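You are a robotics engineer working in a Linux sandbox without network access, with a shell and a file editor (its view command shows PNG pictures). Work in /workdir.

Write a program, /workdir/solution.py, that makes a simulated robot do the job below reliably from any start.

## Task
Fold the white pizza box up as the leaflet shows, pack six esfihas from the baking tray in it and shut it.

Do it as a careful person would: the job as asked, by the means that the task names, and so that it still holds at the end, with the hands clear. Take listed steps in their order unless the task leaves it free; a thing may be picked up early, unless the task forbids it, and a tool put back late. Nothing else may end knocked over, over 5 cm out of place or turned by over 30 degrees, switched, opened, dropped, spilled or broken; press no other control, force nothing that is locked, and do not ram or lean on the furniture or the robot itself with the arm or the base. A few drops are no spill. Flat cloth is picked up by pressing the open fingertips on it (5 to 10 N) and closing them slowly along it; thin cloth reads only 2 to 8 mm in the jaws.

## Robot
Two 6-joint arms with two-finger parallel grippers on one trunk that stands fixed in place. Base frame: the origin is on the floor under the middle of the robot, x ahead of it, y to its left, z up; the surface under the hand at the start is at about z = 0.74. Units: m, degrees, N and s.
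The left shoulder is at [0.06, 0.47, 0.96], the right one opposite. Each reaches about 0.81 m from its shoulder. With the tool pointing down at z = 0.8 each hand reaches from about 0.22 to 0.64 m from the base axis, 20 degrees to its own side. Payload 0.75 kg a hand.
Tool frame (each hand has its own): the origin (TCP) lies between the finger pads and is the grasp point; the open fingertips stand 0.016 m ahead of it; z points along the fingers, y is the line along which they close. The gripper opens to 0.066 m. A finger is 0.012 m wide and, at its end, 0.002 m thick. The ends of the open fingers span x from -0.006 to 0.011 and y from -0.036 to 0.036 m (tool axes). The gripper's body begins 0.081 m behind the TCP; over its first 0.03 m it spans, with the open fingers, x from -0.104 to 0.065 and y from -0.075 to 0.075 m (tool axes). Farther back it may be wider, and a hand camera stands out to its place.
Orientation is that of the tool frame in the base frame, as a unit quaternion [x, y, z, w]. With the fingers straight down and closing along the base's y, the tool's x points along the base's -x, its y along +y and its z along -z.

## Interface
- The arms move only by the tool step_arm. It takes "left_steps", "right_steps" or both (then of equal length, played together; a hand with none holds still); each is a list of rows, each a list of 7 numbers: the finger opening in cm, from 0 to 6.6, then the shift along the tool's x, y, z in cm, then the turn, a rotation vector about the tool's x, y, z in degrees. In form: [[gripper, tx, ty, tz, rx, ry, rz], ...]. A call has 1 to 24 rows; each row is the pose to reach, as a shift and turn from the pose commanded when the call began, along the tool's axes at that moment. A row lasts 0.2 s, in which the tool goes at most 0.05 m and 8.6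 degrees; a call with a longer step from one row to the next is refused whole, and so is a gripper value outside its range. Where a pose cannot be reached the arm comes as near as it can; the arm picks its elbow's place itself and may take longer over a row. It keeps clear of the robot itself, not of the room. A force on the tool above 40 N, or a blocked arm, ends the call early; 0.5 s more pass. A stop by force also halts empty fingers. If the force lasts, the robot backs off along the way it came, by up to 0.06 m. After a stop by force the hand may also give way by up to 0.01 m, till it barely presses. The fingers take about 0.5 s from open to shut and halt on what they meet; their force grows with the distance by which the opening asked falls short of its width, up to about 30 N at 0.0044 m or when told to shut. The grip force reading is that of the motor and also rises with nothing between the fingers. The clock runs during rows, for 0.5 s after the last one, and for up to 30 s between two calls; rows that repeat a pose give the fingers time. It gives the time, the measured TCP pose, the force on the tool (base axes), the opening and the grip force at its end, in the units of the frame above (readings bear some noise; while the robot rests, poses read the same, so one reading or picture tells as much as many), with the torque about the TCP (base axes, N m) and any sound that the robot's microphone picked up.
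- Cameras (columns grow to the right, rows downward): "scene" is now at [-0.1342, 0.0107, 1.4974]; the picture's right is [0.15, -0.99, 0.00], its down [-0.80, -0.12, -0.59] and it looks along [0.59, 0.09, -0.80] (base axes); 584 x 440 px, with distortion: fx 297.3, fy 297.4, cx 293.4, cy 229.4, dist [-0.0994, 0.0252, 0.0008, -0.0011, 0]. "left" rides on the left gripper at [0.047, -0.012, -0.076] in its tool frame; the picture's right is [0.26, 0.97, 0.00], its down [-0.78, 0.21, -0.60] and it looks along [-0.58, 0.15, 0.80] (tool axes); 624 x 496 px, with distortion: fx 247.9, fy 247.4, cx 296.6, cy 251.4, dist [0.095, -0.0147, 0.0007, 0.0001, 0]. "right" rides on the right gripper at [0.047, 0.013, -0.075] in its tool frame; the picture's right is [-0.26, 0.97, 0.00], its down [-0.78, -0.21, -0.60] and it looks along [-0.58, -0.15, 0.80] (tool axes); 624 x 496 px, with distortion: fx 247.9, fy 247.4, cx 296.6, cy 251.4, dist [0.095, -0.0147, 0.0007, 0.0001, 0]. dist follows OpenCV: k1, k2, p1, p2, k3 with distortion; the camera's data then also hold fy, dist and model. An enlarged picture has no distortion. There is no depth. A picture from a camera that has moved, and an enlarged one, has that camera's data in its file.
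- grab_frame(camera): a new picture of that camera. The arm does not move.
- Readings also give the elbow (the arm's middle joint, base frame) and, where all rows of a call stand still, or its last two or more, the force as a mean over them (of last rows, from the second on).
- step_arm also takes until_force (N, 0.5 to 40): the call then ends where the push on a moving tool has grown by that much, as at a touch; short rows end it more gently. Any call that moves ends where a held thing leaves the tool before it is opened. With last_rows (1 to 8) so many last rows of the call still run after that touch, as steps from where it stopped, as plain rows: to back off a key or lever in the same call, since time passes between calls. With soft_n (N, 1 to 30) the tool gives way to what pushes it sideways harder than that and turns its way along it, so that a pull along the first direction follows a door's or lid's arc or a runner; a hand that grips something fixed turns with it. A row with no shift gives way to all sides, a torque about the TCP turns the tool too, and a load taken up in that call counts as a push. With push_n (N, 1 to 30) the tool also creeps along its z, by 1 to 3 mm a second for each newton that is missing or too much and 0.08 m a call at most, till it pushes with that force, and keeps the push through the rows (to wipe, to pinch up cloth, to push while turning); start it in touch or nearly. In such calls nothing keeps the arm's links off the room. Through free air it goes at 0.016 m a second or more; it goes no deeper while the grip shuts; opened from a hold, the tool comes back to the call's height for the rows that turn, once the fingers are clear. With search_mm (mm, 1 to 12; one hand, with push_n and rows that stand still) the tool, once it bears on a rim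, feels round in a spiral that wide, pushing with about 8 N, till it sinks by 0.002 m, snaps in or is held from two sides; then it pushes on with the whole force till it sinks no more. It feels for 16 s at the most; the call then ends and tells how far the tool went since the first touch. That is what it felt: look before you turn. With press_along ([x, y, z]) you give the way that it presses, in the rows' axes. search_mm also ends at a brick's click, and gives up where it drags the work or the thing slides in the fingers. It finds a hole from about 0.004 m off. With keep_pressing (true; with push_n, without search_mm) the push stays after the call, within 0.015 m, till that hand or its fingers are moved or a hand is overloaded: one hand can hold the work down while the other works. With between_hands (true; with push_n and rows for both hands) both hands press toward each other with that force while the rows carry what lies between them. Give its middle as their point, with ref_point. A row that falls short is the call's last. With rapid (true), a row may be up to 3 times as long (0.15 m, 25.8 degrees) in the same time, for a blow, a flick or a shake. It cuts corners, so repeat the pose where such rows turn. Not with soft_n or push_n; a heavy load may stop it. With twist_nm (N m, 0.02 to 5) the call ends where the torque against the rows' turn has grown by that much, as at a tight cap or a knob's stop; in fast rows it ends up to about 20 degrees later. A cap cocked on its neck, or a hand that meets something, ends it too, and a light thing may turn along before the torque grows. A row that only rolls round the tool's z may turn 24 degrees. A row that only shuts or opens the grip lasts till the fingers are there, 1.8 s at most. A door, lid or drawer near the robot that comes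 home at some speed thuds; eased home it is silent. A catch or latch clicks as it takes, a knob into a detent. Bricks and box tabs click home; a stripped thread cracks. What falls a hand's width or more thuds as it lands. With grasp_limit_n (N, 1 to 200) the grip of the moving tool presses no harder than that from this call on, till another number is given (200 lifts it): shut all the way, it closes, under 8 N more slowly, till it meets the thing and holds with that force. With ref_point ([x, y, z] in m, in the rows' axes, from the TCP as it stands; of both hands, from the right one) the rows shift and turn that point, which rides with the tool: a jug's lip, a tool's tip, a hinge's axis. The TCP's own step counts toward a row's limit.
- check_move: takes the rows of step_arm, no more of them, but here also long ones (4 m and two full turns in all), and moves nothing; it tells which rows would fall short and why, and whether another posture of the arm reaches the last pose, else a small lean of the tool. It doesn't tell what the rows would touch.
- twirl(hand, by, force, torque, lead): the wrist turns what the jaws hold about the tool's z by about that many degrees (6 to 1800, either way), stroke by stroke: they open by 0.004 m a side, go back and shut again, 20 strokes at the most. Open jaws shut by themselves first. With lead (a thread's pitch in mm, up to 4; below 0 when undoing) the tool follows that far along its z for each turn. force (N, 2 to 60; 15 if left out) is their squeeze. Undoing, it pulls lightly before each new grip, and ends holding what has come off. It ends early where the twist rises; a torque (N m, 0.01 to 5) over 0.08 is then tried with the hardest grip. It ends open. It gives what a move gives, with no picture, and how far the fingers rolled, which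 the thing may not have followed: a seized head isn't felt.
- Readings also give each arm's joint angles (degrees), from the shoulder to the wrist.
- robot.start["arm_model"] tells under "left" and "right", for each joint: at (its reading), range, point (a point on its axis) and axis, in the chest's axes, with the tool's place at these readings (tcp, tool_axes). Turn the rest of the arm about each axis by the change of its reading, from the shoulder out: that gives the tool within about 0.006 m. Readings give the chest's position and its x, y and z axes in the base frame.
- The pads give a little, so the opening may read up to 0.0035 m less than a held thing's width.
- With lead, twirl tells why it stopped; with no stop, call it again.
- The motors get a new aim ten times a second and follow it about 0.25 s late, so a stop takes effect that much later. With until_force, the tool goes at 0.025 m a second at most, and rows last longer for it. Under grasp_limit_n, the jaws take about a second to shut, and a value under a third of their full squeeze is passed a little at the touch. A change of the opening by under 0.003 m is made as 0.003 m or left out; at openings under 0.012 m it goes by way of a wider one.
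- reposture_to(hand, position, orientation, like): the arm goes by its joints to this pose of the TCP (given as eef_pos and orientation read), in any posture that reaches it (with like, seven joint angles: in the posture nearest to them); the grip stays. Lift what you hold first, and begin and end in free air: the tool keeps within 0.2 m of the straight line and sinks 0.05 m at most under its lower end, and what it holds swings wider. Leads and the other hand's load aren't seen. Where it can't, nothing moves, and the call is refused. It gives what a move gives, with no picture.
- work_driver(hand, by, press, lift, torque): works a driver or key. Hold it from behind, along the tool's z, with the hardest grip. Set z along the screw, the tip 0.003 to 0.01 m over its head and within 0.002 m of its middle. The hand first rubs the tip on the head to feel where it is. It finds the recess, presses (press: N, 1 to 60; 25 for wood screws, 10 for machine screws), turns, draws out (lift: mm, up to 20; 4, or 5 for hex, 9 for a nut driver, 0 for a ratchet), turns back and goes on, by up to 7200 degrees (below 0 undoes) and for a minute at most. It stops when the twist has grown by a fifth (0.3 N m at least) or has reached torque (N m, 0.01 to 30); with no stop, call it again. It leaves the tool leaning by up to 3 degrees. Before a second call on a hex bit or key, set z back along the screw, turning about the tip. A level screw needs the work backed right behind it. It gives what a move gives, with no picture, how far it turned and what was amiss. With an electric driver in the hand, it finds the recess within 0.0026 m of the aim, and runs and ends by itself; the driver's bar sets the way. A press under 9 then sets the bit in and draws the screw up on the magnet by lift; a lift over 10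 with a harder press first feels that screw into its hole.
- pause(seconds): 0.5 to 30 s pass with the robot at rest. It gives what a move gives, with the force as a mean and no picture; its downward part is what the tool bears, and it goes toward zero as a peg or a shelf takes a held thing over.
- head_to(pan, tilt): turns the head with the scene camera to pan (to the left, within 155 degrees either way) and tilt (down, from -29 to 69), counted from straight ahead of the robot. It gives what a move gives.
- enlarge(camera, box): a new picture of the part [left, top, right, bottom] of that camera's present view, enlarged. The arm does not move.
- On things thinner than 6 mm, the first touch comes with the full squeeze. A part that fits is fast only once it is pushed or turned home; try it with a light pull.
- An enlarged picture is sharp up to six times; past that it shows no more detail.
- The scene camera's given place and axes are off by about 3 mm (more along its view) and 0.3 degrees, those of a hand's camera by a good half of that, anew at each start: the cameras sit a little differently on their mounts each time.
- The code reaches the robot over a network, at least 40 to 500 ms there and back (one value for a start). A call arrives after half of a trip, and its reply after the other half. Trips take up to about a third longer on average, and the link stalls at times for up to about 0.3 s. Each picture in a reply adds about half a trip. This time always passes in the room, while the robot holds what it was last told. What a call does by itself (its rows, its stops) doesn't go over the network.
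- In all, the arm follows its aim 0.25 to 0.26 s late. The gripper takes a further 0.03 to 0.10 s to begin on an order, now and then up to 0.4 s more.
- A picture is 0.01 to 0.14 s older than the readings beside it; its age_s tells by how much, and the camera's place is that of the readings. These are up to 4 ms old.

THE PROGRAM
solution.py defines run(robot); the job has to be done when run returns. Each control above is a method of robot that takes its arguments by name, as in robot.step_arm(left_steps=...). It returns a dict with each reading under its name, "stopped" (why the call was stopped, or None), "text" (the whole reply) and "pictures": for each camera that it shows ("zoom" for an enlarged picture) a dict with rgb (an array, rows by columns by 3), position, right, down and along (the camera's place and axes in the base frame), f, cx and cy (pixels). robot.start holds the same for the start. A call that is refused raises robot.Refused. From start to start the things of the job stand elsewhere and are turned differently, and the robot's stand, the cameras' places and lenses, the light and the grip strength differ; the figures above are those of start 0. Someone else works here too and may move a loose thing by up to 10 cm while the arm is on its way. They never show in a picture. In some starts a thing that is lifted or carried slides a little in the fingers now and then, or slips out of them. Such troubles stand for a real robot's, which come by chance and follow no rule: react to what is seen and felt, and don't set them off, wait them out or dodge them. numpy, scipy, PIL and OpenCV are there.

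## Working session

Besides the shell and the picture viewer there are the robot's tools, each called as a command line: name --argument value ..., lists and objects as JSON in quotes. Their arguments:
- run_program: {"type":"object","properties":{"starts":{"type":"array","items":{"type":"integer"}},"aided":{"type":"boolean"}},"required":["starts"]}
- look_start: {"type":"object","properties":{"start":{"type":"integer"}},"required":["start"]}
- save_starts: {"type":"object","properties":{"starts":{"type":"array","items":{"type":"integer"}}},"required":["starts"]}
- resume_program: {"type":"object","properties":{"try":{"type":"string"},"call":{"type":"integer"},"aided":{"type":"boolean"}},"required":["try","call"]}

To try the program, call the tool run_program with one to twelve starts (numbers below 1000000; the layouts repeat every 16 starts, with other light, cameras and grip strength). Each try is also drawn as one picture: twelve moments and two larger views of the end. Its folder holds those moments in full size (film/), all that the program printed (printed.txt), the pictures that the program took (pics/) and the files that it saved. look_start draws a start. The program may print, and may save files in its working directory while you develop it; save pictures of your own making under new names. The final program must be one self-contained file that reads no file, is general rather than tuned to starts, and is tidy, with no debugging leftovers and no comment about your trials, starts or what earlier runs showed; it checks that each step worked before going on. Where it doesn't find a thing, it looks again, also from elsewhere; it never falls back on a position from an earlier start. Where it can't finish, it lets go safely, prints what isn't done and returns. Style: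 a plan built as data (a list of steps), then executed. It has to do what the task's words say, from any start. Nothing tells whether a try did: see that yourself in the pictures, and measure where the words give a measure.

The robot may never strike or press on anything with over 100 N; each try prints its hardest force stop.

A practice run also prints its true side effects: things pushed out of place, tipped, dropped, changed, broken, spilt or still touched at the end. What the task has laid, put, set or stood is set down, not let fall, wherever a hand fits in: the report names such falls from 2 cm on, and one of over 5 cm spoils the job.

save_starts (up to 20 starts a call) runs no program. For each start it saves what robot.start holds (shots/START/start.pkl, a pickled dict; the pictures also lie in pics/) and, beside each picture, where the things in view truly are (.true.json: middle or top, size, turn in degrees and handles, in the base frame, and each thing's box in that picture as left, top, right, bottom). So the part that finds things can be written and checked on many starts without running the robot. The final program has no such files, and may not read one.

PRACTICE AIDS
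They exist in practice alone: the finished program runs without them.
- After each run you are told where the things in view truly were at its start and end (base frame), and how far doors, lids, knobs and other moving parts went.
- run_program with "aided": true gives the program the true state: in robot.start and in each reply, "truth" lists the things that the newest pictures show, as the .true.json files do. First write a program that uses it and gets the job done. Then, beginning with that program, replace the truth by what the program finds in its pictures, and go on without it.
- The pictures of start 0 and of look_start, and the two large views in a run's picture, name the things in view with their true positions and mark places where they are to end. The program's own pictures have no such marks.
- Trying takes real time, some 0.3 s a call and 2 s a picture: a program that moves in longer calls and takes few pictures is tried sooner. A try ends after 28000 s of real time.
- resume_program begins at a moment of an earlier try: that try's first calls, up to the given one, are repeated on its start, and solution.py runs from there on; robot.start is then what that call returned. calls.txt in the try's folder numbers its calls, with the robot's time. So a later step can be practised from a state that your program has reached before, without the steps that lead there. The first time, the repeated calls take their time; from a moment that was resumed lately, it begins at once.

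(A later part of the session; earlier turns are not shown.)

```bash
cd /workdir/src; cat g_fold.py
```

```text
# ---------------------------------------------------------------- folding

INSIDE, OUTSIDE = -1, 1  # the finger toward the box's middle, and the one beyond the crease
RAISED = 14  # the least angle at which a finger gets a hold on a flap
SPOTS = 0, 35, -35, 70, -70  # along a side
LENGTH = {'side': SIDE, 'front ear': 54.7, 'back ear': 49.8, 'wing': WING, 'flap': 34.5}


def length_of(name):
    return next(length for part, length in LENGTH.items() if name.endswith(part))


def sprung_back(angle):
    """Where a crease comes to rest after being bent that far."""
    return 0.6 * (angle - 13.5)


class Crease:
    """The upright plane across a crease, at one spot along it.

    In it s runs outward from the crease and z up from the table. The hand leans
    inward by a positive angle; sign tells which of its fingers is the outside one.
    """

    def __init__(self, cell, name, along, sign):
        self.cell, self.name, self.sign = cell, name, sign
        self.out = np.array([*PANELS[name].out, 0.0])
        self.spot = np.where(self.out, [*PANELS[name].hinge, 0], [along, along, 0])

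    def at(self, s, z, lean, gap, finger=0, grip=None):
        """The pose with one fingertip, or the point between the two, at (s, z)."""
        out, (cos, sin) = self.cell.box.axes @ self.out, cs(lean)
        across = out * cos + UP * sin
        point = self.cell.box.to_world(self.spot) + out * s + UP * z - finger * across * gap / 2
        return Pose(point, frame(out * sin - UP * cos, across * self.sign), gap if grip is None else grip)

    def astride(self, angle, radius, grip=0):
        """The pose with the fingers along a flap that stands at this angle."""
        return self.at(*radius * cs(angle) + (0, CARD / 2), angle - 90, grip)

    def arc(self, start, end, radius):
        return [self.astride(angle, radius) for angle in steps(start, end, 7)]

    def tip(self, finger):
        """Where a fingertip is now."""
        arm, box = self.cell.left, self.cell.box
        point, axes, _ = arm.pose()
        point = box.to_box(point + finger * self.sign * axes[:, 1] * arm.width / 2) - self.spot
        return point @ self.out, point[2]

    def touch(self, pose, push):
        """Come down on the table or the card, and count heights from what is felt."""
        self.spot[2] += self.cell.left.touch(pose, push)

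    def edge(self, name=None):
        """Where the underside of a flap's free edge is."""
        name, box = name or self.name, self.cell.box
        panel, index = PANELS[name], NAMES.index(name)
        reach = INNER if name == 'inner wall' else length_of(name)
        point = np.where(self.out, [*panel.hinge, 0], [*self.spot[:2], 0]) + self.out * reach
        R, t = box.frames()[:2]
        point = box.to_box(R[index] @ point + t[index]) - self.spot
        return np.array([point @ self.out, point[2]])

    def fork(self, edge, lean, depth):
        """Poses that bring the outside finger under a raised edge and the other over it, and how deep."""
        cos, sin = cs(-lean)
        depth = min(depth, (edge[1] - 2) / cos)
        s, z = edge - depth * np.array([sin, cos])
        gap = np.clip((edge[1] - z + 11) / sin, 28, 62)
        way = (edge[0] + 16, edge[1] + 40), (edge[0] + 14, z + 6), (edge[0] + 4, z), (s, z)
        return [self.at(*point, lean, gap, OUTSIDE) for point in way], depth


def creases(cell, name, spots):
    return [Crease(cell, name, along, sign) for along in spots for sign in (1, -1)]


def slide_in(arm, way):
    """Follow the poses of a fork, slowly where it is close."""
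    arm.path(way[1:2])
    arm.settle()
    arm.path(way[2:], step=6)


def pry_poses(crease, edge, top):
    return ([crease.at(edge + 7, z, -7, OPEN, OUTSIDE) for z in (60, 0)]
            + [crease.at(edge - OPEN, 3, lean, 58, INSIDE) for lean in steps(0, top, 8)])


def pry(cell, options, edge, press, squeeze, leans, bump=0, short=9, movable=True):
    """Lift a lying flap: squeeze its edge toward a fingertip pressed on the card behind it, and lean inward."""
    arm = cell.left
    crease = cell.begin(options, lambda c: pry_poses(c, edge, leans[-1]), movable)
    arm.path([crease.at(edge + 7, 20, -7, OPEN, OUTSIDE)])
    crease.touch(crease.at(edge + 7, 0, -7, OPEN, OUTSIDE), 1)
    arm.path([crease.at(edge - bump, 0, -7, OPEN, OUTSIDE)], 2, step=4)
    arm.path([crease.at(crease.tip(OUTSIDE)[0], 0, -1.5, OPEN, OUTSIDE)], press)
    anchor = crease.tip(INSIDE)[0]
    arm.fingers(OPEN - short - 3, grasp_limit_n=squeeze)
    for lean in leans:
        arm.path([crease.at(anchor, 3, lean, arm.width - 1, INSIDE, arm.width - short)], press, swing=4)
        if arm.read('gripper_force') < 1:
            break
    anchor, gap = crease.tip(INSIDE)[0], arm.width
    arm.goal = crease.at(anchor, 3, lean, gap, INSIDE)
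    arm.path([arm.goal, crease.at(anchor, 3, lean - 10, min(OPEN, gap + 15), INSIDE)], 5, grasp_limit_n=200)
    arm.path([crease.at(anchor - 2, 12, lean - 15, OPEN, INSIDE), crease.at(anchor - 2, 60, lean / 3, OPEN, INSIDE)])


def lift_ear(cell, ear, **options):
    edge = length_of(ear) * cs(cell.box[ear])[0]
    pry(cell, creases(cell, ear, [PANELS[ear].hinge[0]]), edge, 16, 4, (18, 34), bump=3, **options)
    return {ear: 22}


def lever_side(cell, side):
    """Start a side's crease: raise one of its ears, then pry by that ear's edge."""
    ears = {-138: side.replace('side', 'front ear'), 135: side.replace('side', 'back ear')}
    spots = sorted(ears, key=lambda v: -cell.box[ears[v]])
    first = bool(max(cell.box['near side'], cell.box['far side']) < 60)

    def poses(crease):
        # Until one side stands the box is hard to move, so the place must also suit the next moves.
        later = Crease(cell, side, crease.spot[1] / 2, crease.sign)
        return pry_poses(crease, 40, 36) + first * ([later.astride(70, 70, 40)] + later.arc(65, 140, 7))

    crease = cell.choose(creases(cell, side, spots), poses, True)[0]
    ear = ears[crease.spot[1]]
    if cell.box[ear] <= RAISED:
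        return lift_ear(cell, ear)
    pry(cell, [crease], 40, 20, 12, (12, 24, 36), bump=1, movable=False)
    return {side: 20}


def pry_side(cell, side):
    edge = cs(cell.box[side]) @ (SIDE, CARD / 2)
    pry(cell, creases(cell, side, SPOTS), edge, 20, 10, (12, 24, 36, 46), short=7)
    return {side: 40}


def release(arm, crease, start, angle, radius):
    """Bring a pinched flap back to where it will stay, open and draw out."""
    arm.path(crease.arc(start, angle, radius), 3, swing=8)
    arm.path([crease.astride(angle, radius, 16)])
    arm.path([crease.astride(angle, 65, 16)])


def bite_side(cell, side):
    """Take a half raised side between the fingers and turn it well past upright."""
    arm, (cos, sin) = cell.left, cs(cell.box[side])
    inner = np.array([8 * cos - 1.5 * sin, 1.5 + 8 * sin + 1.5 * cos])
    edge = np.array([SIDE * cos + 1.5 * sin, 1.5 + SIDE * sin - 1.5 * cos])
    across, back = cs(-20), cs(70)
    gap, depth = (edge - inner) @ across, (edge - inner) @ back
    middle = inner + across * gap / 2

    def entry(crease):
        return [crease.at(*middle + back * rise, -20, gap + slack)
                for rise, slack in ((depth + 30, 18), (depth + 8, 18), (0, 12), (0, 0))]

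    crease = cell.begin(creases(cell, side, SPOTS), lambda c: entry(c) + c.arc(70, 140, 7))
    slide_in(arm, entry(crease))
    arm.path([crease.astride(70, SIDE - depth)], 5, step=3)
    arm.path(crease.arc(70, 140, 7), 8, swing=8)
    release(arm, crease, 140, 78, 7)
    return {side: 73}


def draw_over(cell, name, spots, anchor, top):
    """Bend a standing flap almost flat: one fingertip stands on the card inside, the other draws the flap over."""
    arm, start, length = cell.left, cell.box[name], length_of(name)
    foot, reach, leans, gaps = np.array([-anchor, 3.0]), length - 12, [], []
    for angle in np.r_[start, steps(start, top, 6)]:
        along = cs(angle)
        root = 1.5 * along[::-1] * [1, -1] + (0, 1.5) - foot
        if angle <= 135:
            lean = min(45, 0.95 * (angle - start))
            gap = (root + length * along) @ cs(lean)
            reach = min(length - 10, (gap * cs(lean) - root) @ along)
        else:
            lean, gap = min(45, bearing(root + reach * along)), np.linalg.norm(root + reach * along)
            reach -= 0.8
        leans.append(lean)
        gaps.append(min(OPEN, gap))

    def stroke(crease):
        return [crease.at(*foot, lean, gap, INSIDE, gap - 4) for lean, gap in zip(leans, gaps)]

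    crease = cell.begin(creases(cell, name, spots), lambda c: [c.at(-anchor, 75, 0, OPEN, INSIDE)] + stroke(c))
    arm.path([crease.at(-anchor, 15, 0, OPEN, INSIDE)])
    crease.touch(crease.at(*foot, 0, OPEN, INSIDE), 2)
    arm.path([crease.at(*foot, 0, OPEN, INSIDE)], 18)
    arm.path(stroke(crease), 18, swing=8)
    s, gaps = crease.tip(INSIDE)[0], np.linspace(arm.width + 4, OPEN, 8)
    arm.path([crease.at(s, 3, lean, gap, INSIDE) for lean, gap in zip((30, 35, 35, 30, 22, 14, 6, 0), gaps)], 11, swing=8)
    arm.path([crease.at(s + 4, 15, 0, OPEN, INSIDE), crease.at(s + 4, 60, 0, OPEN, INSIDE)])
    return {name: sprung_back(top - 6), **{ear: -3 for ear in NAMES if PANELS[ear].parent == name}}


def roll_ear(cell, ear, top, radius, height, rest):
    """Pinch an ear of a standing side from above and roll it inward."""
    arm, panel, start = cell.left, PANELS[ear], cell.box[ear]
    across = np.array([np.sign(panel.hinge[0]), 0, 0])

    def at(crease, angle, height, grip):
        box, (cos, sin) = cell.box, cs(min(87, max(80, cell.box[panel.parent]) + angle / 4))
        upright, inward = across * cos + UP * sin, UP * cos - across * sin
        cos, sin = cs(angle)
        point = across * SIDE_U + crease.out * EAR_V + upright * height + (crease.out * cos + inward * sin) * radius
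        return Pose(box.to_world(point + UP * CARD / 2),
                    box.axes @ frame(-upright, (inward * cos - crease.out * sin) * crease.sign), grip)

    def arc(crease, first, last):
        return [at(crease, angle, height, 0) for angle in steps(first, last, 10)]

    crease = cell.begin(creases(cell, ear, [across[0] * 80]), lambda c: [at(c, start, 70, 32)] + arc(c, start, top))
    arm.path([at(crease, start, height, 32)])
    arm.fingers(0)
    arm.path(arc(crease, start, top), 10, swing=8)
    arm.path(arc(crease, top, rest), 5, swing=8)
    arm.path([at(crease, rest, height, 16)])
    arm.path([at(crease, rest, 68, 16)])
    return {ear: sprung_back(top - 6)}


def rock(cell, wall, top):
    """Start a lying wall's crease: pinch a folded ear and rock the box up on that wall."""
    arm = cell.left

    def at(crease, angle, grip=0, height=11):
        cos, sin = cs(angle)
        return crease.at(height * sin - 3.5 * cos, 1.5 + height * cos + 3.5 * sin, -angle, grip)

    def arc(crease, start, end):
        return [at(crease, angle) for angle in steps(start, end, 8)]

    crease = cell.begin(creases(cell, wall, (-76, 76)), lambda c: [c.at(0, 72, 0, 30)] + arc(c, 0, top), rises=True)
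    arm.path([crease.at(0, 17, 0, 30)])
    arm.path([at(crease, 0, 0, 15)])
    arm.path([at(crease, 0)], 8)
    arm.path(arc(crease, 0, top), 8)
    arm.path(arc(crease, top, 0), 3)
    arm.path([at(crease, 0, 20, 14)])
    arm.path([crease.at(0, 75, 0, 20)])
    return {wall: sprung_back(top - 10)}


def bend_tab(cell, name, spots, top, rest):
    """Fork a flap of the hovering lid, pinch it and turn it up."""
    arm = cell.left

    def poses(crease):
        way, depth = crease.fork(crease.edge(), -36, 26)
        return way + crease.arc(54, top, length_of(name) - depth)

    crease = cell.begin(creases(cell, name, spots), poses)
    way, depth = crease.fork(crease.edge(), -36, 26)
    radius = length_of(name) - depth
    slide_in(arm, way)
    arm.path([crease.astride(54, radius)], 2, step=4)
    arm.path(crease.arc(54, top, radius), 5, swing=8)
    release(arm, crease, top, rest, radius)
    return {name: sprung_back(top - 5)}


# ---------------------------------------------------------------- the double front wall

STRIP = 'front wall', 'wall top', 'inner wall'


def slopes(box):
    """The angles of the strip's three panels to the table."""
    return np.cumsum([box[name] for name in STRIP])


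def on_strip(crease, angles, radius, grip=0):
    """The pose with the fingers along the inner wall, that far from its crease, for these slopes of the strip."""
    point = cs(np.array(angles, float)) @ (FRONT, TOP, radius) + (0, CARD / 2)
    return crease.at(*point, angles[2] - 90, grip)


def raise_strip(cell):
    """Fork the strip's raised edge and swing the whole strip up by it."""
    arm = cell.left

    def swing(crease):
        return [on_strip(crease, (t - 28, t - 14, t), 16) for t in np.linspace(50, 105, 9)]

    crease = cell.begin(creases(cell, 'front wall', [0]), lambda c: c.fork(c.edge('inner wall'), -48, 23)[0] + swing(c))
    slide_in(arm, crease.fork(crease.edge('inner wall'), -48, 23)[0])
    arm.path([on_strip(crease, (20, 31, 42), 16)], step=4)
    arm.path(swing(crease), swing=8)
    arm.path([on_strip(crease, (0.8 * t - 4, 0.9 * t - 2, t), 16) for t in np.linspace(95, 42, 8)], swing=8)
    arm.path([on_strip(crease, (30, 36, 42), 16, 22)])
    arm.path([on_strip(crease, (30, 36, 42), 60, 22)])
    return dict(zip(STRIP, (20, 10, 10)))


def raise_wall(cell):
    """Slide the fingers down the strip to the front wall and turn that past upright."""
    arm, back = cell.left, cs(42)
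    deep = FRONT * cs(cell.box['front wall']) + (0, CARD / 2) - back * (FRONT - 28) + 3 * cs(-48)

    def entry(crease):
        return [crease.at(*deep + back * rise, -48, gap) for rise, gap in ((95, 30), (70, 30), (30, 22), (0, 18))]

    crease = cell.begin(creases(cell, 'front wall', [0]), lambda c: entry(c) + c.arc(42, 103, 28))
    slide_in(arm, entry(crease))
    arm.path([crease.astride(42, 28)], 3, step=4)
    arm.path(crease.arc(42, 103, 28), 5, swing=8)
    arm.path(crease.arc(103, 62, 28), 2, swing=8)
    arm.path([crease.astride(62, 28, 16)])
    arm.path([crease.astride(60, 72, 18), crease.astride(60, 105, 18)])
    return {'front wall': 49}


def roll_strip(cell):
    """Roll the inner wall over by a pinch, get one finger to each side of the double wall and clamp it."""
    arm, start = cell.left, slopes(cell.box)

    def roll(crease):
        walls = [(start[0] + 0.25 * (t - start[2]), t) for t in np.linspace(start[2] + 8, 160, 13)]
        return [on_strip(crease, (wall, 0.4 * wall + 0.6 * t, t), 18) for wall, t in walls]

    crease = cell.begin(creases(cell, 'front wall', [0]), lambda c: [on_strip(c, start, 65, 24)] + roll(c)
                        + [c.at(-19, 49, -20, 44, INSIDE), c.at(-24, 4, 8, 30, INSIDE)])
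    arm.path([on_strip(crease, start, 18, 18)])
    arm.path([on_strip(crease, start, 18)])
    arm.path(roll(crease), 5, swing=8)
    # The upper finger holds the inner wall down while the other comes out from under it and takes its place.
    s, z = crease.tip(OUTSIDE)
    arm.path([crease.at(*pose, OUTSIDE) for pose in ((s, z - 1, 70, 8), (s - 2, z - 2, 62, 18), (s - 4, 49, 48, 28),
                                                     (s - 6, 49, 30, 30), (s - 6, 49, -6, 30))], 8, step=4, swing=7)
    arm.path([crease.at(s - 6, 49, -6, 2, OUTSIDE)], 8)
    arm.path([crease.at(s - 8, 49, 28, gap, INSIDE) for gap in range(2, 45, 6)], 8)
    arm.path([crease.at(s - 8, 49, -20, 44, INSIDE)], 8)
    return clamp_strip(cell, crease, s - 8)


def clamp_strip(cell, crease, s):
    """From a fingertip on top of the inner wall: push that down, then squeeze it against the front wall."""
    arm = cell.left
    arm.path([crease.at(s, 46, -20, 14 - s, INSIDE), crease.at(-21, 38, -12, 28, INSIDE),
              crease.at(-25, 28, 0, 28, INSIDE)], 6, step=4)
    arm.path([crease.at(-26, 16, 0, 29, INSIDE), crease.at(-26, 7, 0, 28, INSIDE),
              crease.at(-24, 4, 0, 25, INSIDE, 22)], 5, step=4)
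    # The leaning pad lifts the inner wall's edge, so that its tabs ride over the base to their slots.
    arm.path([crease.at(-24, 4, 8, 30.5, INSIDE, 27)], 4, swing=2)
    arm.path([crease.at(-17, 5, 8, 23, INSIDE, 18)], step=2)
    arm.path([crease.at(-8, 6.2, 8, 15.3, INSIDE, 5)], step=2)
    s, z = crease.tip(INSIDE)
    for sink, push, squeeze in ((4, 6, 14), (6, 10, 14), (7, 10, 8), (7, 10, 5)):
        arm.path([crease.at(s, z - sink, 8, 10, INSIDE, 0)], push, grasp_limit_n=squeeze)
    arm.fingers(20, grasp_limit_n=200)
    arm.fingers(40)
    arm.move(arm.goal.point + 80 * UP)
    return dict(zip(STRIP, (90, 73, 106)))


def press_strip(cell):
    """Press the wall top with both fingertips until the tabs click home."""
    arm = cell.left

    def at(crease, z):
        return Pose(cell.box.to_world((0, -99, z)), frame(-UP, cell.box.axes[:, 0] * crease.sign), 40)

    crease = cell.begin(creases(cell, 'front wall', [0]), lambda c: [at(c, 95), at(c, 44)])
    arm.path([at(crease, 57)])
    arm.settle()
    for push, z in ((3, 47), (6, 46), (10, 45), (15, 44)):
        arm.path([at(crease, z)], push)
    arm.path([at(crease, 99)])
    return dict(zip(STRIP, (89, 88, 92)))
```

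```bash
cd /workdir/src; cat z_debug.py t7.py t4.py t4.sh mock.py mk.sh
```

```text
# ================= debug harness (not part of the final program)
import pickle, time, os, glob, traceback, sys, builtins
np.set_printoptions(suppress=True, precision=1, linewidth=200)
CFG = dict(stop=None, cheat=True, only_survey=False)
exec(open('/workdir/src/cfg.py').read())
LOG = open('log.txt', 'w', buffering=1)
def log(*a): builtins.print(*a, file=LOG)
print = log
AB = {n: ''.join(w[0] for w in n.split()) for n in NAMES}; AB.update({'far wing': 'fW', 'near wing': 'nW'})
def fmt(v, n=0): return ' '.join('%.*f' % (n, x) for x in v)
TRUE = {'angles': {}, 'place': None, 'tilt': 0, 'fresh': set(), 'es': []}
OFF = np.zeros(3)
def read_truth(reply):
    TRUE['fresh'] = set(); es = []
    for t in reply.get('truth') or []:
        n = t['name'].replace('white pizza box', '').strip().replace('left', 'near').replace('right', 'far').replace('lid wing', 'wing').replace('lid flap', 'flap')
        if n == '': TRUE['place'] = np.array([t['centre'][0] * 1000, t['centre'][1] * 1000, t['yaw']]) + OFF; TRUE['tilt'] = t.get('tilt', 0); TRUE['fresh'].add('base')
        elif n in NAMES and 'now' in t: TRUE['angles'][n] = t['now']; TRUE['fresh'].add(n)
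        elif n == 'esfiha': es.append(np.array(t['centre']) * 1000 + OFF * [1, 1, 0])
    if es: TRUE['es'] = es
class Spy:
    def __init__(s, robot): s.r = robot; s.start = robot.start; s.Refused = robot.Refused; s.n = 0; s.cell = None; s.last = {}; s.pics = 0; s.reply = robot.start; read_truth(robot.start)
    def __getattr__(s, name):
        def f(**k):
            r = getattr(s.r, name)(**k); s.n += 1; read_truth(r); c = s.cell
            if name in ('grab_frame', 'enlarge'): s.pics += 1; s.pic = r['pictures'][k['camera'] if name == 'grab_frame' else 'zoom']; return r
            s.reply = r
            ch = ' '.join('%s=%.0f' % (AB[n], a) for n, a in TRUE['angles'].items() if abs(a - s.last.get(n, 0)) > 1.2)
            s.last.update({n: a for n, a in TRUE['angles'].items() if abs(a - s.last.get(n, 0)) > 1.2})
            if name == 'step_arm' and c and c.box:
                h = 'left' if 'left_steps' in k else 'right'; arm = getattr(c, h); c.reply = r; p = arm.pose().point
                b = Box(TRUE['place']) if TRUE['place'] is not None else c.box
                who = [x.name for x in traceback.extract_stack()[:-1] if x.name not in ('send', 'call', 'path', 'move')][-1]
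                ex = [l for l in r['text'].split('\n') if not l.startswith(('clock', 'left_', 'right_', 'chest', 'head', 'stops so far', 'left joints allow', 'right joints allow'))]
                if who != 'swing_to' or ex or ch: log('   %d %s %s @ %s e %s F %s g %.1f %.0fN %s box %s %s %s' % (s.n, who, h[0], fmt(b.to_box(p)), fmt((p - arm.goal.point) @ b.axes), fmt(r[h + '_force']), arm.width, r[h + '_gripper_force'], ch, fmt(b.place), TRUE['tilt'] or '', str(ex)[:130] if ex else ''))
            elif r.get('stopped') or ch: log('   %d %s %s %s' % (s.n, name, r.get('stopped') or '', ch))
            return r
        return f
def true_box(box):
    b = box.bent(TRUE['angles']) if TRUE['angles'] else box.copy()
    if TRUE['place'] is not None and 'base' in TRUE['fresh']: b.place = np.where(abs(b.place - TRUE['place']) > [4, 4, 1.5], TRUE['place'], b.place)
    return b
SEEN = []
def compare(cell, tag, prior, worked, expected):
    spy, b = cell.robot, cell.box
    bad = {n: (b[n], TRUE['angles'][n]) for n in TRUE['fresh'] if n != 'base' and abs(b[n] - TRUE['angles'][n]) > (2 if n in ('lid', 'back wall') else 3.5)}
    d = b.place - TRUE['place'] if 'base' in TRUE['fresh'] else np.zeros(3)
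    log(' %s %d pic %d t %.0f place %s d %s' % (tag, spy.n, spy.pics, spy.reply['clock'], fmt(b.place), fmt(d, 1)), ' '.join('%s=%.0f' % (AB[n], b[n]) for n in NAMES if n == worked or n in expected), 'BAD ' + ' '.join('%s %.0f/%.0f' % (AB[n], *v) for n, v in bad.items()) if bad else '')
    SEEN.append(dict(tag=tag, n=spy.n, pic=spy.pics, joints=cell.left.joints(), error=cell.left.error.copy(), prior=(prior.place, prior.angles), worked=worked, expected=expected, est=(b.place.copy(), b.angles.copy()), true=(TRUE['place'], dict(TRUE['angles']), set(TRUE['fresh']))))
    if CFG['cheat']:
        for n, v in bad.items():
            if abs(v[0] - v[1]) > 6: b[n] = v[1]
def wrap(cls, name):
    old = getattr(cls, name)
    def deco(f): setattr(cls, name, lambda *a, **k: f(old, *a, **k))
    return deco
@wrap(Cell, 'look')
def _(old, cell, expected=None):
    prior, worked = cell.box.copy(), cell.focus and cell.focus.name
    old(cell, expected); compare(cell, 'LOOK', prior, worked, expected or {})
    if TRUE['place'] is not None:
        st = dict(off=OFF, place=cell.box.place, angles=cell.box.angles, room=cell.room.__dict__ if False else None, tray=cell.tray, el=cell.left.error, er=cell.right.error, stage=STATE.get('stage', 0), room_file=STATE['room'], extra={k: v for k, v in cell.__dict__.items() if k in ('packed', 'clicks')})
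        pickle.dump(st, open('/workdir/state2/%.2f_%.4f.pkl' % (cell.robot.reply['clock'], cell.robot.reply['left_eef_pos'][0]), 'wb'))
@wrap(Cell, 'approach')
def _(old, cell, crease, hover, posture):
    prior = cell.box.copy(); old(cell, crease, hover, posture); compare(cell, 'hover %s %s %+d %+d' % (AB[crease.name], fmt(crease.spot[:2]), crease.sign, posture), prior, None, {})
@wrap(Cell, 'overview')
def _(old, cell):
    v = old(cell); pickle.dump(cell.robot.pic, open('overview%d.pkl' % cell.robot.n, 'wb')); return v
@wrap(Cell, 'measure')
def _(old, cell, arm, count):
    old(cell, arm, count); log('MEASURED', arm.side, arm.error, 'box', cell.box.place, TRUE['place'])
    if arm.side == 'left' and TRUE['place'] is not None: OFF[:] += cell.box.place - TRUE['place']; TRUE['place'] = cell.box.place.copy()
    STATE['room'] = '/workdir/state2/room_%d.bin' % (abs(hash(cell.box.place.tobytes())) % 10 ** 9); pickle.dump(cell.room.__dict__, open(STATE['room'], 'wb'))
STATE = {}
VIEWS = []
@wrap(Arm, 'view')
def _(old, arm):
    v = old(arm); b = arm.cell.box
    VIEWS.append(dict(pic=arm.cell.robot.pics, n=arm.cell.robot.n, side=arm.side, joints=v.joints, error=arm.error.copy(), place=b.place.copy(), angles=b.angles.copy(), true=(TRUE['place'], dict(TRUE['angles']), set(TRUE['fresh']), list(TRUE['es'])))); return v
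_attempt, _work, _move_box, _Cell = attempt, work, move_box, Cell
def attempt(cell, step):
    log('STEP', step.move.__name__, *step.arguments[:1], 'call', cell.robot.n)
    if CFG['stop'] and CFG['stop'] in step.move.__name__ + ' ' + str(step.arguments[:1]): raise SystemExit
    return _attempt(cell, step)
def move_box(cell, *a): log(' MOVE'); return _move_box(cell, *a)
def work(cell, stage): STATE['stage'] = PLAN.index(stage); return _work(cell, stage)
def resume(spy):
    r = spy.start; f = min(glob.glob('/workdir/state2/*.pkl'), key=lambda f: abs(np.array(f[16:-4].split('_'), float) - [r['clock'], r['left_eef_pos'][0]]) @ [1, 100])
    st = pickle.load(open(f, 'rb')); OFF[:] = st['off']; read_truth(r); cell = spy.cell = _Cell(spy); cell.room.__dict__ = pickle.load(open(st['room_file'], 'rb')); STATE['room'] = st['room_file']
    cell.left.error, cell.right.error, cell.tray = st['el'], st['er'], st['tray']; cell.box = true_box(Box(st['place'], st['angles'])); cell.__dict__.update(st['extra'])
    for arm in (cell.left, cell.right): arm.goal = arm.pose()
    log('RESUMED', f, r['clock'], cell.box.place, cell.box.angles)
    if 'resume' in CFG: return CFG['resume'](cell)
    for stage in PLAN[st['stage']:]: work(cell, stage)
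_run = run
def run(robot):
    global Cell
    spy, t0, end = Spy(robot), time.time(), 'done'
    def Cell(r): spy.cell = _Cell(r); return spy.cell
    try:
        if robot.start['clock'] > 0: resume(spy)
        elif CFG['only_survey']: Cell(spy).survey()
        else: _run(spy)
    except SystemExit: end = 'stopped'
    except Exception as e: log(traceback.format_exc()); end = repr(e)[:150]
    pickle.dump(SEEN, open('seen.pkl', 'wb')); pickle.dump(VIEWS, open('views.pkl', 'wb')); b = spy.cell.box
    builtins.print(end, 'calls', spy.n, 'real %.0f' % (time.time() - t0), ' '.join('%s=%.0f' % (AB[n], a) for n, a in (TRUE['angles'].items() or zip(NAMES, b.angles)) if abs(a) > 3))
    if not CFG.get('keep_view'): robot.head_to(pan=150, tilt=-25); robot.grab_frame(camera='scene')
exec(open('/workdir/src/t2.py').read())
def rundir(r): return glob.glob('/workdir/runs/%s*'%r)[0]
def pics(r): return [f for f in sorted(glob.glob(rundir(r)+'/pics/*.png'),key=lambda f:int(f.split('/')[-1].split('_')[0])) if '/000_' not in f]
CELL=Cell(Robot(0))
def get_view(r,rec,error=None):
    v=View(load(pics(r)[rec['pic']-1])); v.joints=rec['joints']; arm=getattr(CELL,rec.get('side','left')); arm.error=(rec['error'] if error is None else error).copy(); v.eye,v.axes=arm.camera(v,arm.error); return v
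def views(r): return pickle.load(open(rundir(r)+'/views.pkl','rb'))
def seen(r): return pickle.load(open(rundir(r)+'/seen.pkl','rb'))
AB = {n: ''.join(w[0] for w in n.split()) for n in NAMES}; AB.update({'far wing': 'fW', 'near wing': 'nW'})
def tbox(rec):
    b=Box(rec['est'][0],rec['est'][1]).bent(rec['true'][1]); b.place=rec['true'][0].copy(); return b
def errs(b,rec,tol=3.5):
    return ' '.join('%s %.0f/%.0f'%(AB[n],b[n],rec['true'][1][n]) for n in NAMES if n in rec['true'][2] and n!='base' and abs(b[n]-rec['true'][1][n])>(2 if n in('lid','back wall') else tol))
def show(items,path='/tmp/a.png',c=4,truth=True):
    ims=[]
    for r,pic in items:
        rec=[x for x in seen(r) if x['pic']==pic][-1]; v=get_view(r,rec); b=Box(*rec['est']); t=refine([v],tbox(rec),np.full(len(NAMES),.01),(5,3,2))
        for box,tag in ((b,'est'),(t,'true'))[:1+truth]:
            im=draw(v,box); cv2.putText(im,'%s %d %s %.2f %s'%(r[4:],pic,tag,agreement([v],box),errs(box,rec)),(5,18),0,.55,(255,255,0),2); ims.append(im)
    montage(ims,c,path)
def relook(r,only=None,verbose=True):
    V={x['pic']:x for x in views(r)}; out=[]; last=0
    for rec in seen(r):
        ps=[p for p in range(rec['pic']-1,rec['pic']+1) if p>last and p in V][-(2 if rec['expected'] else 1):]; last=rec['pic']
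        if rec['tag']!='LOOK' or only and rec['pic'] not in only: continue
        vs=[get_view(r,V[p]) for p in ps]; t=time.time(); b=locate(vs,Box(*rec['prior']),rec['expected'] and rec['worked'],rec['expected'])
        e=errs(b,rec) if b else 'NONE'
        if verbose and (e or only): print(r,ps,rec['worked'],'%.1fs'%(time.time()-t),b and '%.2f'%agreement(vs,b),b and b.place-rec['true'][0],e)
        out.append((rec,b,vs))
    return out
"""Offline planner test: moves succeed, looks give the nominal outcome."""
exec(open('/workdir/src/t2.py').read())
def trial(n):
    r=Robot(n); cell=Cell(r); T=[t for t in truth0(n)['things']]; b=[t for t in T if t['name']=='white pizza box'][0]
    view=View(pickle.load(open('/workdir/over/%d.pkl'%n,'rb'))); cell.box=Box((b['centre'][0]*1000,b['centre'][1]*1000,b['yaw']))
    es=[e for e in find_esfihas(view,(450,-150),330) if abs(cell.box.to_box(e)[:2]).max()>110]; cell.room.survey(view,cell.box,es); cell.tray=np.median(es,0); cell.es=es
    out=[]
    def look(expected=None):
        if not expected: out.append('->(%.0f,%.0f,%.0f)'%tuple(cell.box.place))
        cell.box=cell.box.bent(expected or {}); cell.focus=None
    def approach(crease,hover,posture): cell.left.go(hover(),posture); cell.focus=crease
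    ch=cell.choose
    def choose(o,p,m,*a):
        c,post=ch(o,p,m,*a); len(o)==4 and o[0].name.endswith('side') or out.append('%s%+.0f'%(''.join(w[0] for w in c.name.split()),cell.margins(cell.left,p(c),post,cell.box.place[None])[0])); return c,post
    cell.look=look; cell.approach=approach; cell.choose=choose
    Arm.settle=lambda s:0
    def touch(s,pose,push): s.path([pose]); return 0
    Arm.touch=touch
    try:
        for stage in PLAN: work(cell,stage); out.append('|')
    except GiveUp as e: out.append('GIVEUP %s'%e)
    print(n,b['centre'][:2],b['yaw'],' '.join(out),r.n); return cell
if __name__=='__main__':
    for n in map(int,sys.argv[1:]): trial(n)
cd /workdir/src; a=("$@"); h=$(( (${#a[@]}+1)/2 )); OMP_NUM_THREADS=1 python t4.py "${a[@]:0:h}" > /tmp/o1 2>&1 & OMP_NUM_THREADS=1 python t4.py "${a[@]:h}" > /tmp/o2 2>&1; wait; cat /tmp/o1 /tmp/o2 | uniq -c | sed -E 's/( ->\([^)]*\))\1+/\1*/g' | cut -c5-480
"""Dry run: arms follow exactly; pictures are the start pictures."""
import sys,pickle,numpy as np,os
from scipy.spatial.transform import Rotation as Rot
G={}; exec(compile(open('/workdir/solution.py').read(),'/workdir/solution.py','exec'),G)
class Robot:
    class Refused(Exception): pass
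    def __init__(s,n):
        s.start=pickle.load(open('/workdir/shots/%d/start.pkl'%n,'rb')); s.s=dict(s.start); s.n=0; s.cmd={}; s.q={}; s.pics=0
    def set(s,h,p,R,like,g=None):
        c=[G['inverse'](h,p*1000,R,k) for k in (1,-1)]; q=min(c,key=lambda q:np.abs(q-like).sum()); s.cmd[h]=(p,R); s.q[h]=q
        q=q+G['sag_and_friction'](h,q)[0]; p,R=G['forward'](h,q)[:2]
        s.s=dict(s.s); s.s[h+'_eef_pos']=(p/1000).tolist(); s.s[h+'_orientation']=Rot.from_matrix(R).as_quat().tolist(); s.s[h+'_joint angles']=np.insert(q,2,0).tolist(); s.s['clock']+=1; s.s[h+'_gripper_force']=5
        if g is not None: s.s[h+'_gripper_width']=g
    def reposture_to(s,hand,position,orientation,like): s.n+=1; s.set(hand,np.array(position),Rot.from_quat(orientation).as_matrix(),np.delete(like,2)); return s.s
    def step_arm(s,**k):
        s.n+=1
        for h in('left','right'):
            if h+'_steps' in k:
                rows=np.array(k[h+'_steps']); assert len(rows)<=24; p,R=s.cmd.get(h) or (np.array(s.s[h+'_eef_pos']),Rot.from_quat(s.s[h+'_orientation']).as_matrix()); q=np.delete(s.s[h+'_joint angles'],2); last=np.zeros(7)
                for r in rows:
                    assert np.linalg.norm(r[1:4]-last[1:4])<5 and np.degrees((Rot.from_rotvec(r[4:],degrees=True).inv()*Rot.from_rotvec(last[4:],degrees=True)).magnitude())<8.6,'long row'
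                    last=r
                    s.set(h,p+R@r[1:4]/100,R@Rot.from_rotvec(np.radians(r[4:])).as_matrix(),q,r[0]/100); q=s.q[h]
        return s.s
    def grab_frame(s,camera): s.pics+=1; return s.start
    def pause(s,seconds): return s.s
    def head_to(s,pan,tilt): return s.s
if __name__=='__main__':
    r=Robot(int(sys.argv[1])); os.chdir('/tmp'); G['run'](r); print('calls',r.n)
#!/bin/bash
# mk.sh [extra files]: builds solution.py from the parts, plus extras (debug)
cd /workdir/src; cat [a-r]_*.py "$@" > ../solution.py; python -c "compile(open('../solution.py').read(),'s','exec')"
```

```bash
cd /workdir; ls runs | tail -20; for s in 6 13 15 5; do echo == $s; awk '/STEP raise_wall/{f=1} f{print; n++} n>62{exit}' runs/085_start$s/log.txt | cut -c1-170 | awk '/STEP roll_strip/{g=1} g{print}' | head -34; done
```

```text
082_start1
082_start2
082_start3
082_start4
082_start5
082_start6
082_start7
083_start14
083_start6
083_start8
083_start9
084_start10
084_start11
084_start12
084_start6
085_start13
085_start15
085_start3
085_start5
085_start6
== 6
STEP roll_strip call 550
 hover fw 0 -106 -1 +1 553 pic 98 t 1030 place 349 422 0 d 1.1 -0.8 0.2  
   554 roll_strip l @ 0 -152 53 e -1 -1 0 F -0 -2 2 g 17.5 0N  box 348 423 0  
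   555 roll_strip l @ -1 -152 53 e -1 -1 -0 F 1 -2 0 g 2.0 21N  box 349 423 0  
   556 roll_strip l @ 0 -100 53 e -1 0 -1 F -5 -1 10 g 2.0 21N fw=69 nfe=88 wt=64 iw=25 ffe=89 box 350 424 -1  
   557 roll_strip l @ 1 -85 53 e 1 -5 2 F -6 2 16 g 30.4 0N nfe=90 wt=78 iw=22 ns=84 ffe=91 fs=84 box 351 425 -1  
   558 roll_strip l @ 1 -95 48 e 0 1 -1 F -4 4 12 g 1.3 0N fw=74 nfe=88 wt=86 iw=20 ns=88 ffe=88 fs=88 box 350 427 -1  
   559 roll_strip l @ 2 -112 57 e 0 3 -2 F -2 2 2 g 43.9 0N wt=89 ns=89 fs=89 box 350 427 -1  
   560 roll_strip l @ 2 -115 40 e 0 1 -2 F -3 4 8 g 44.6 1N iw=18 box 350 427 -1  
   561 clamp_strip l @ 1 -108 46 e 1 -11 18 F -3 1 4 g 28.1 0N wt=83 iw=29 box 351 424 -1  ['stopped in row 8 (left hand): the force on the tool passed its limit at 45 N 
again: stopped in row 8 (left hand): the force on the tool passed its limit at 45 N (the readings are from after the stop); the commanded pose is now the measured one
   562 fingers l @ 1 -110 46 e 0 -0 0 F -4 2 4 g 39.9 0N fw=76 iw=27 box 351 426 -1  
   563 let_go l @ -2 -126 104 e 3 -2 3 F 0 -1 -4 g 40.3 0N fw=47 nfe=80 wt=51 iw=17 ns=83 ffe=80 fs=83 box 354 438 0  
 LOOK 571 pic 101 t 1067 place 354 436 -0 d -0.0 -1.2 -0.6 fw=49 BAD ffe 73/80 iw 8/17 ns 78/83
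STEP roll_strip call 571
 LOOK 578 pic 103 t 1080 place 355 436 -0 d 1.1 -1.8 -0.5 fw=47 
 hover fw 0 -106 -1 +1 580 pic 103 t 1083 place 355 436 -0 d 1.1 -1.8 -0.5  
   581 roll_strip l @ -3 -124 55 e -3 1 -2 F -5 1 4 g 18.5 0N  box 354 438 0  
   582 roll_strip l @ -2 -126 56 e -0 1 -1 F 1 1 -1 g 2.0 21N wt=56 iw=19 box 356 440 0  
   583 roll_strip l @ -0 -112 47 e -1 2 -3 F -3 -1 8 g 2.0 21N fw=52 nfe=84 wt=79 iw=26 ns=81 ffe=84 fs=81 box 355 442 -1  
   584 roll_strip l @ 1 -98 50 e -0 -6 -0 F -4 -1 12 g 30.7 0N wt=82 ns=83 fs=83 box 355 443 -1  
   585 roll_strip l @ -1 -119 47 e -1 -1 -3 F -2 2 6 g 7.9 11N fw=18 nfe=76 wt=90 iw=28 ffe=74 box 356 455 -1  
   586 roll_strip l @ -2 -135 54 e -4 3 -5 F -0 1 -4 g 43.9 0N fw=34 wt=52 iw=17 fs=82 box 355 456 -1  
   587 roll_strip l @ -1 -138 36 e -2 1 -5 F -4 3 2 g 43.9 0N  box 355 456 -1  
   588 clamp_strip l @ -2 -130 25 e -4 2 -3 F 4 -3 -3 g 27.7 0N fw=35 box 355 473 -1  
   589 clamp_strip l @ -1 -130 9 e -3 1 5 F -8 4 28 g 27.4 11N fw=30 wt=57 box 355 473 -1  
   590 clamp_strip l @ 0 -133 11 e -0 1 5 F 0 0 12 g 33.0 12N fw=22 wt=62 box 356 473 -1  
   591 clamp_strip l @ -1 -135 12 e 1 2 5 F -8 8 22 g 28.4 21N wt=70 box 356 472 0  
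   592 clamp_strip l @ 1 -136 13 e 4 3 5 F -7 8 18 g 27.1 19N  box 357 469 0  
   593 clamp_strip l @ 1 -135 13 e 4 -8 5 F 1 -5 23 g 27.1 13N wt=71 box 357 469 0  
   594 clamp_strip l @ 1 -135 12 e 4 -8 7 F -2 -6 26 g 27.1 12N  box 357 469 0  
   595 clamp_strip l @ 1 -135 12 e 4 -8 8 F 1 -6 30 g 27.1 9N  box 357 469 0  
   596 clamp_strip l @ 1 -136 12 e 4 -8 8 F -0 -5 27 g 27.1 5N  box 357 469 0  
   597 fingers l @ 1 -137 15 e 3 -10 10 F -2 1 4 g 23.8 8N fw=25 wt=67 box 357 469 0  ["left hand out of reach, approached as far as the arm can: row 1 (row 1: the arm ca
== 13
STEP roll_strip call 511
 hover fw 0 -106 -1 +1 514 pic 91 t 866 place 355 419 1 d 2.7 -0.1 0.3  
   515 roll_strip l @ 4 -152 52 e 1 -1 -1 F 1 -1 2 g 18.4 0N  box 352 419 1  
   516 roll_strip l @ 4 -152 52 e 0 -0 -1 F 5 -6 -1 g 1.8 33N wt=3 box 352 419 1  
   517 roll_strip l @ 4 -102 58 e -1 -4 3 F -4 -1 13 g 1.8 33N nfe=84 fw=76 wt=19 iw=58 ffe=84 box 351 419 1  
   518 roll_strip l @ 3 -98 56 e -1 -1 1 F -3 0 15 g 1.8 33N fw=79 iw=63 box 352 419 1  
   519 roll_strip l @ 4 -85 59 e 1 -8 8 F -8 1 25 g 29.9 0N iw=69 box 352 419 1  
   520 roll_strip l @ 5 -91 58 e 1 1 9 F -13 9 34 g 19.1 33N fw=74 iw=75 fs=75 box 352 419 1 2 
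   521 roll_strip l @ 1 -101 56 e -2 0 -4 F -0 -1 -2 g 43.9 1N ns=76 nfe=78 fw=54 wt=12 iw=60 fs=76 ffe=78 box 354 411 -0  
   522 roll_strip l @ 1 -130 36 e -3 -1 -5 F -5 4 2 g 43.6 0N fw=36 wt=7 iw=43 ffe=72 box 354 437 -0  
   523 clamp_strip l @ 1 -130 24 e -3 1 -4 F 5 -4 -5 g 28.1 0N fw=41 box 353 455 -0  
   524 clamp_strip l @ -0 -125 13 e -2 5 9 F -3 1 7 g 22.0 7N fw=50 wt=10 ffe=75 box 353 454 1  ['stopped in row 9 (left hand): the force on the tool passed its limit at 
again: stopped in row 9 (left hand): the force on the tool passed its limit at 40 N (the readings are from after the stop); the commanded pose is now the measured one
   525 fingers l @ 0 -119 14 e 1 -1 0 F -2 2 3 g 33.8 0N wt=8 fs=74 box 354 447 1  
   526 let_go l @ 1 -124 72 e 2 -4 3 F -1 0 -4 g 33.8 0N fw=48 ffe=74 box 355 448 1  
 LOOK 534 pic 94 t 905 place 356 437 1 d 1.0 -11.0 0.1 fw=67 BAD ns 71/76 iw 10/43 fw 67/48
STEP roll_strip call 534
 LOOK 541 pic 96 t 915 place 353 442 4 d -2.3 -6.2 3.9 fw=49 BAD ns 71/76
again: the box has moved
   542 fingers l @ -0 -116 145 e -2 1 1 F -1 1 0 g 65.9 0N  box 355 448 1  
 LOOK 544 pic 97 t 918 place 357 446 1 d 1.3 -1.9 0.2  
STEP roll_strip call 544
 hover fw 0 -106 -1 +1 547 pic 98 t 920 place 357 447 1 d 1.4 -0.9 0.1  
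   548 roll_strip l @ 1 -138 56 e -1 -1 -1 F 1 -0 3 g 18.4 0N  box 355 448 1  
   549 roll_strip l @ 0 -136 56 e -1 -1 -2 F -6 2 1 g 1.8 33N  box 355 447 1  
   550 roll_strip l @ 1 -117 50 e -1 -1 -2 F -3 -2 10 g 1.8 33N nfe=79 fw=58 wt=16 iw=85 ffe=79 box 356 458 -0  
   551 roll_strip l @ 2 -105 53 e -0 -9 2 F -3 -3 13 g 31.0 2N nfe=78 fw=55 iw=88 box 356 458 -0  
   552 roll_strip l @ 2 -153 45 e -3 3 -4 F -1 1 1 g 1.8 33N fw=26 wt=6 iw=51 ffe=73 box 351 504 1  ['stopped in row 3 (left hand): the held thing left the tool; the comm
   553 roll_strip l @ 2 -153 47 e -2 0 -2 F -3 3 -1 g 1.8 33N fw=28 iw=49 box 352 501 1  
   554 roll_strip l @ -0 -160 59 e 1 0 -1 F -0 1 -5 g 43.9 0N fw=37 wt=8 box 360 490 -0  
   555 roll_strip l @ -0 -163 41 e 1 -2 -1 F -4 4 1 g 43.9 0N nbe=85 wt=6 iw=44 box 360 489 -0  
   556 clamp_strip l @ 0 -135 30 e 2 0 2 F 5 -2 -4 g 27.4 0N iw=42 box 360 487 -0  
   557 clamp_strip l @ -1 -135 13 e 1 -0 9 F -11 6 29 g 27.0 16N fw=30 wt=15 iw=49 box 361 487 -0  
   558 clamp_strip l @ -0 -136 14 e 5 -1 8 F 2 0 11 g 31.7 16N fw=26 wt=13 iw=56 box 362 485 1  
== 15
STEP roll_strip call 485
 hover fw 0 -106 -1 +1 488 pic 87 t 821 place 348 423 1 d 0.5 0.3 0.1  
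   489 roll_strip l @ 0 -151 53 e -1 1 1 F 0 -1 2 g 18.2 0N  box 347 423 1  
   490 roll_strip l @ 1 -152 53 e 0 1 1 F -4 4 2 g 1.8 33N  box 347 424 1  
   491 roll_strip l @ 2 -104 59 e -0 -6 4 F -5 -2 13 g 1.8 33N nfe=84 fw=74 wt=18 iw=56 ffe=84 box 347 424 -0  
   492 roll_strip l @ 2 -100 56 e -0 -1 1 F -3 -2 13 g 1.8 33N nfe=85 fw=78 iw=65 ffe=85 box 347 424 -0  
   493 roll_strip l @ 3 -86 58 e 1 -7 7 F -10 2 27 g 29.3 0N iw=72 box 347 424 -0  
   494 roll_strip l @ 3 -86 58 e 1 7 9 F -14 13 35 g 15.5 33N ns=75 wt=15 iw=78 fs=75 box 348 424 -0 1 
   495 roll_strip l @ -2 -97 56 e -1 2 -4 F -0 0 -2 g 44.5 0N nfe=80 ns=77 fw=58 wt=10 iw=63 ffe=80 fs=77 box 350 411 -0  
   496 roll_strip l @ -1 -129 37 e -2 -1 -4 F -3 3 2 g 44.3 0N nfe=76 fw=36 wt=6 iw=47 ffe=71 box 349 440 -0  
   497 clamp_strip l @ -3 -132 24 e -3 2 -4 F 6 -3 -5 g 27.7 0N fw=40 box 349 462 -0  
   498 clamp_strip l @ -1 -133 11 e -2 1 7 F -8 5 37 g 28.6 23N fw=32 wt=14 box 349 462 -0  
   499 clamp_strip l @ -2 -133 14 e -2 3 8 F -6 4 25 g 30.4 10N fw=37 wt=12 box 350 462 -0  
   500 clamp_strip l @ -2 -133 16 e 2 4 9 F -14 12 34 g 27.4 31N fw=38 wt=17 iw=51 box 352 459 1  
   501 clamp_strip l @ -0 -133 16 e 4 7 9 F -11 13 32 g 26.3 28N  box 352 457 1  
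   502 clamp_strip l @ -1 -133 18 e 4 -8 6 F 4 -8 11 g 26.1 13N fw=41 wt=11 box 353 457 1  
   503 clamp_strip l @ -1 -133 17 e 4 -8 8 F -1 -6 32 g 25.9 12N wt=12 box 353 457 1  
   504 clamp_strip l @ -1 -133 17 e 5 -8 9 F -2 -4 35 g 26.3 7N  box 353 457 1  
   505 clamp_strip l @ -1 -133 17 e 4 -8 9 F -1 -4 35 g 26.3 7N  box 353 457 1  
   506 fingers l @ -1 -133 17 e 5 -8 9 F -3 -4 36 g 25.9 19N fw=40 wt=14 box 353 457 1  
   507 fingers l @ -7 -128 7 e -1 -1 -1 F 2 -2 12 g 40.0 0N fw=42 wt=6 iw=47 box 353 459 1  
   508 clamp_strip l @ -6 -126 87 e 0 1 -1 F -0 0 -4 g 40.0 0N  box 353 459 1  
 LOOK 514 pic 89 t 872 place 352 443 1 d -1.3 -15.9 0.4 fw=59 wt=2 iw=32 BAD iw 32/47 fw 59/42
STEP roll_strip call 514
 LOOK 521 pic 91 t 885 place 353 458 1 d -0.5 -0.6 0.4 fw=41 
again: the box has moved
   522 fingers l @ -3 -122 145 e -2 0 1 F -0 0 0 g 65.9 0N  box 353 459 1  
 LOOK 524 pic 92 t 887 place 352 458 1 d -1.3 -1.0 0.5  
STEP roll_strip call 524
 hover fw 0 -106 -1 +1 527 pic 93 t 890 place 352 459 1 d -0.7 -0.4 0.5  
   528 roll_strip l @ 0 -142 53 e -0 0 -0 F 1 -0 2 g 17.8 0N  box 353 459 1  
   529 roll_strip l @ 0 -142 53 e -0 -0 -1 F 5 -2 -1 g 1.8 33N  box 353 459 1  
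   530 roll_strip l @ 0 -119 49 e -1 -0 -2 F -3 -1 11 g 2.0 32N nfe=78 fw=54 wt=13 iw=91 ffe=79 fs=75 box 352 469 1  
   531 roll_strip l @ 0 -109 51 e -0 -9 0 F -4 -2 11 g 30.8 1N nfe=76 fw=49 iw=93 ffe=75 fs=76 box 352 471 1  
== 5
STEP roll_strip call 459
 hover fw 0 -106 -1 +1 462 pic 81 t 806 place 378 439 0 d 2.7 1.5 -0.6  
   463 roll_strip l @ 1 -150 52 e -0 1 -1 F 1 -2 2 g 17.7 0N  box 375 438 1  
   464 roll_strip l @ 1 -150 51 e -0 1 -1 F 5 -4 0 g 1.8 33N  box 375 438 1  
   465 roll_strip l @ 2 -102 58 e 0 -6 4 F -6 -1 11 g 1.8 33N nfe=85 wt=18 iw=53 fw=76 ffe=85 box 376 438 0  
   466 roll_strip l @ 2 -98 55 e 0 -2 1 F -4 -1 13 g 1.8 33N iw=62 fw=80 box 376 438 0  
   467 roll_strip l @ 3 -83 57 e 1 -6 7 F -9 2 23 g 30.0 0N iw=71 ffe=87 box 376 438 0  
   468 roll_strip l @ 3 -73 55 e 4 7 6 F -8 10 25 g 0.8 0N nfe=93 wt=11 iw=83 fw=84 ffe=93 fs=76 box 380 427 0  
   469 roll_strip l @ 2 -97 56 e -3 -1 -4 F -1 -0 -3 g 44.2 1N nfe=82 wt=9 iw=58 fw=59 ns=80 ffe=82 fs=80 box 375 425 -1  
   470 roll_strip l @ 3 -123 35 e -3 -1 -6 F -5 3 2 g 44.2 0N nfe=76 wt=7 iw=47 fw=42 ffe=75 box 375 450 -1  
   471 clamp_strip l @ 2 -128 25 e -3 2 -3 F 6 -2 -4 g 28.3 0N fw=43 box 375 474 -1  
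   472 clamp_strip l @ 2 -116 8 e -0 5 4 F 5 -2 0 g 22.5 0N nfe=80 iw=45 fw=58 ns=77 ffe=79 fs=75 box 374 466 1 1 ['stopped in row 9 (left hand): the force on the tool pa
again: stopped in row 9 (left hand): the force on the tool passed its limit at 47 N (the readings are from after the stop); the commanded pose is now the measured one
   473 fingers l @ -0 -117 8 e -2 0 0 F 2 -2 -4 g 34.5 0N nfe=77 fw=51 ffe=76 box 374 467 1  
   474 let_go l @ 2 -121 71 e 2 -3 8 F -1 0 -4 g 34.5 0N fw=48 ffe=74 box 374 468 1  
 LOOK 482 pic 84 t 847 place 376 469 1 d 1.3 1.4 -0.3 fw=47 BAD iw 6/45 wt 41/7
STEP roll_strip call 482
 hover fw 0 -106 -1 +1 485 pic 85 t 854 place 376 469 1 d 1.4 1.5 -0.3  
   486 roll_strip l @ 0 -136 56 e -0 -1 -1 F 1 1 3 g 18.5 0N  box 374 468 1  
   487 roll_strip l @ -1 -136 56 e -2 0 -0 F -2 -1 -0 g 1.8 33N  box 374 468 1  
   488 roll_strip l @ 1 -116 50 e -1 -1 -2 F -4 -2 9 g 1.8 33N nfe=79 wt=14 iw=89 fw=56 ffe=80 box 373 479 1  
   489 roll_strip l @ 2 -105 52 e -0 -9 1 F -5 -1 13 g 30.2 1N nfe=77 iw=91 fw=52 ffe=76 box 373 479 1  
   490 roll_strip l @ 0 -164 45 e -3 1 -4 F -4 3 3 g 3.2 6N wt=7 iw=59 fw=10 ffe=73 box 370 535 1 1 
   491 roll_strip l @ 1 -166 54 e -3 2 -5 F 0 1 -4 g 44.2 0N nfe=76 iw=50 fw=25 box 372 520 0  
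   492 roll_strip l @ 2 -170 36 e -2 -0 -5 F -4 4 1 g 44.2 0N  box 372 520 0  
   493 clamp_strip l @ 1 -142 24 e -4 1 -4 F 5 -2 -3 g 28.3 0N wt=5 iw=46 box 372 517 0  
   494 clamp_strip l @ -1 -143 5 e -3 -1 1 F -5 0 15 g 26.2 12N wt=17 iw=71 fw=2 box 372 517 1  
   495 clamp_strip l @ -0 -149 7 e -1 2 1 F 4 -1 1 g 27.2 2N wt=11 box 373 522 1  
   496 clamp_strip l @ 2 -153 7 e -0 1 0 F -6 3 4 g 18.0 1N  box 372 522 1  
   497 clamp_strip l @ 2 -156 7 e 1 -0 0 F 2 -2 1 g 5.3 2N wt=10 iw=77 box 373 519 1  ['stopped in row 4 (left hand): the held thing left the tool; the commanded pose is 
   498 clamp_strip l @ 2 -156 7 e 1 -0 0 F 0 1 -2 g 5.3 2N  box 373 519 1  
   499 clamp_strip l @ 2 -155 6 e 2 0 2 F -3 2 5 g 2.2 14N wt=12 iw=84 fw=0 box 374 516 1  
   500 clamp_strip l @ 2 -155 5 e 3 0 4 F -5 3 17 g 2.2 15N wt=11 iw=86 box 375 516 1  
   501 clamp_strip l @ 2 -156 5 e 3 -0 5 F 0 2 16 g 2.7 8N wt=9 box 375 516 1  
```

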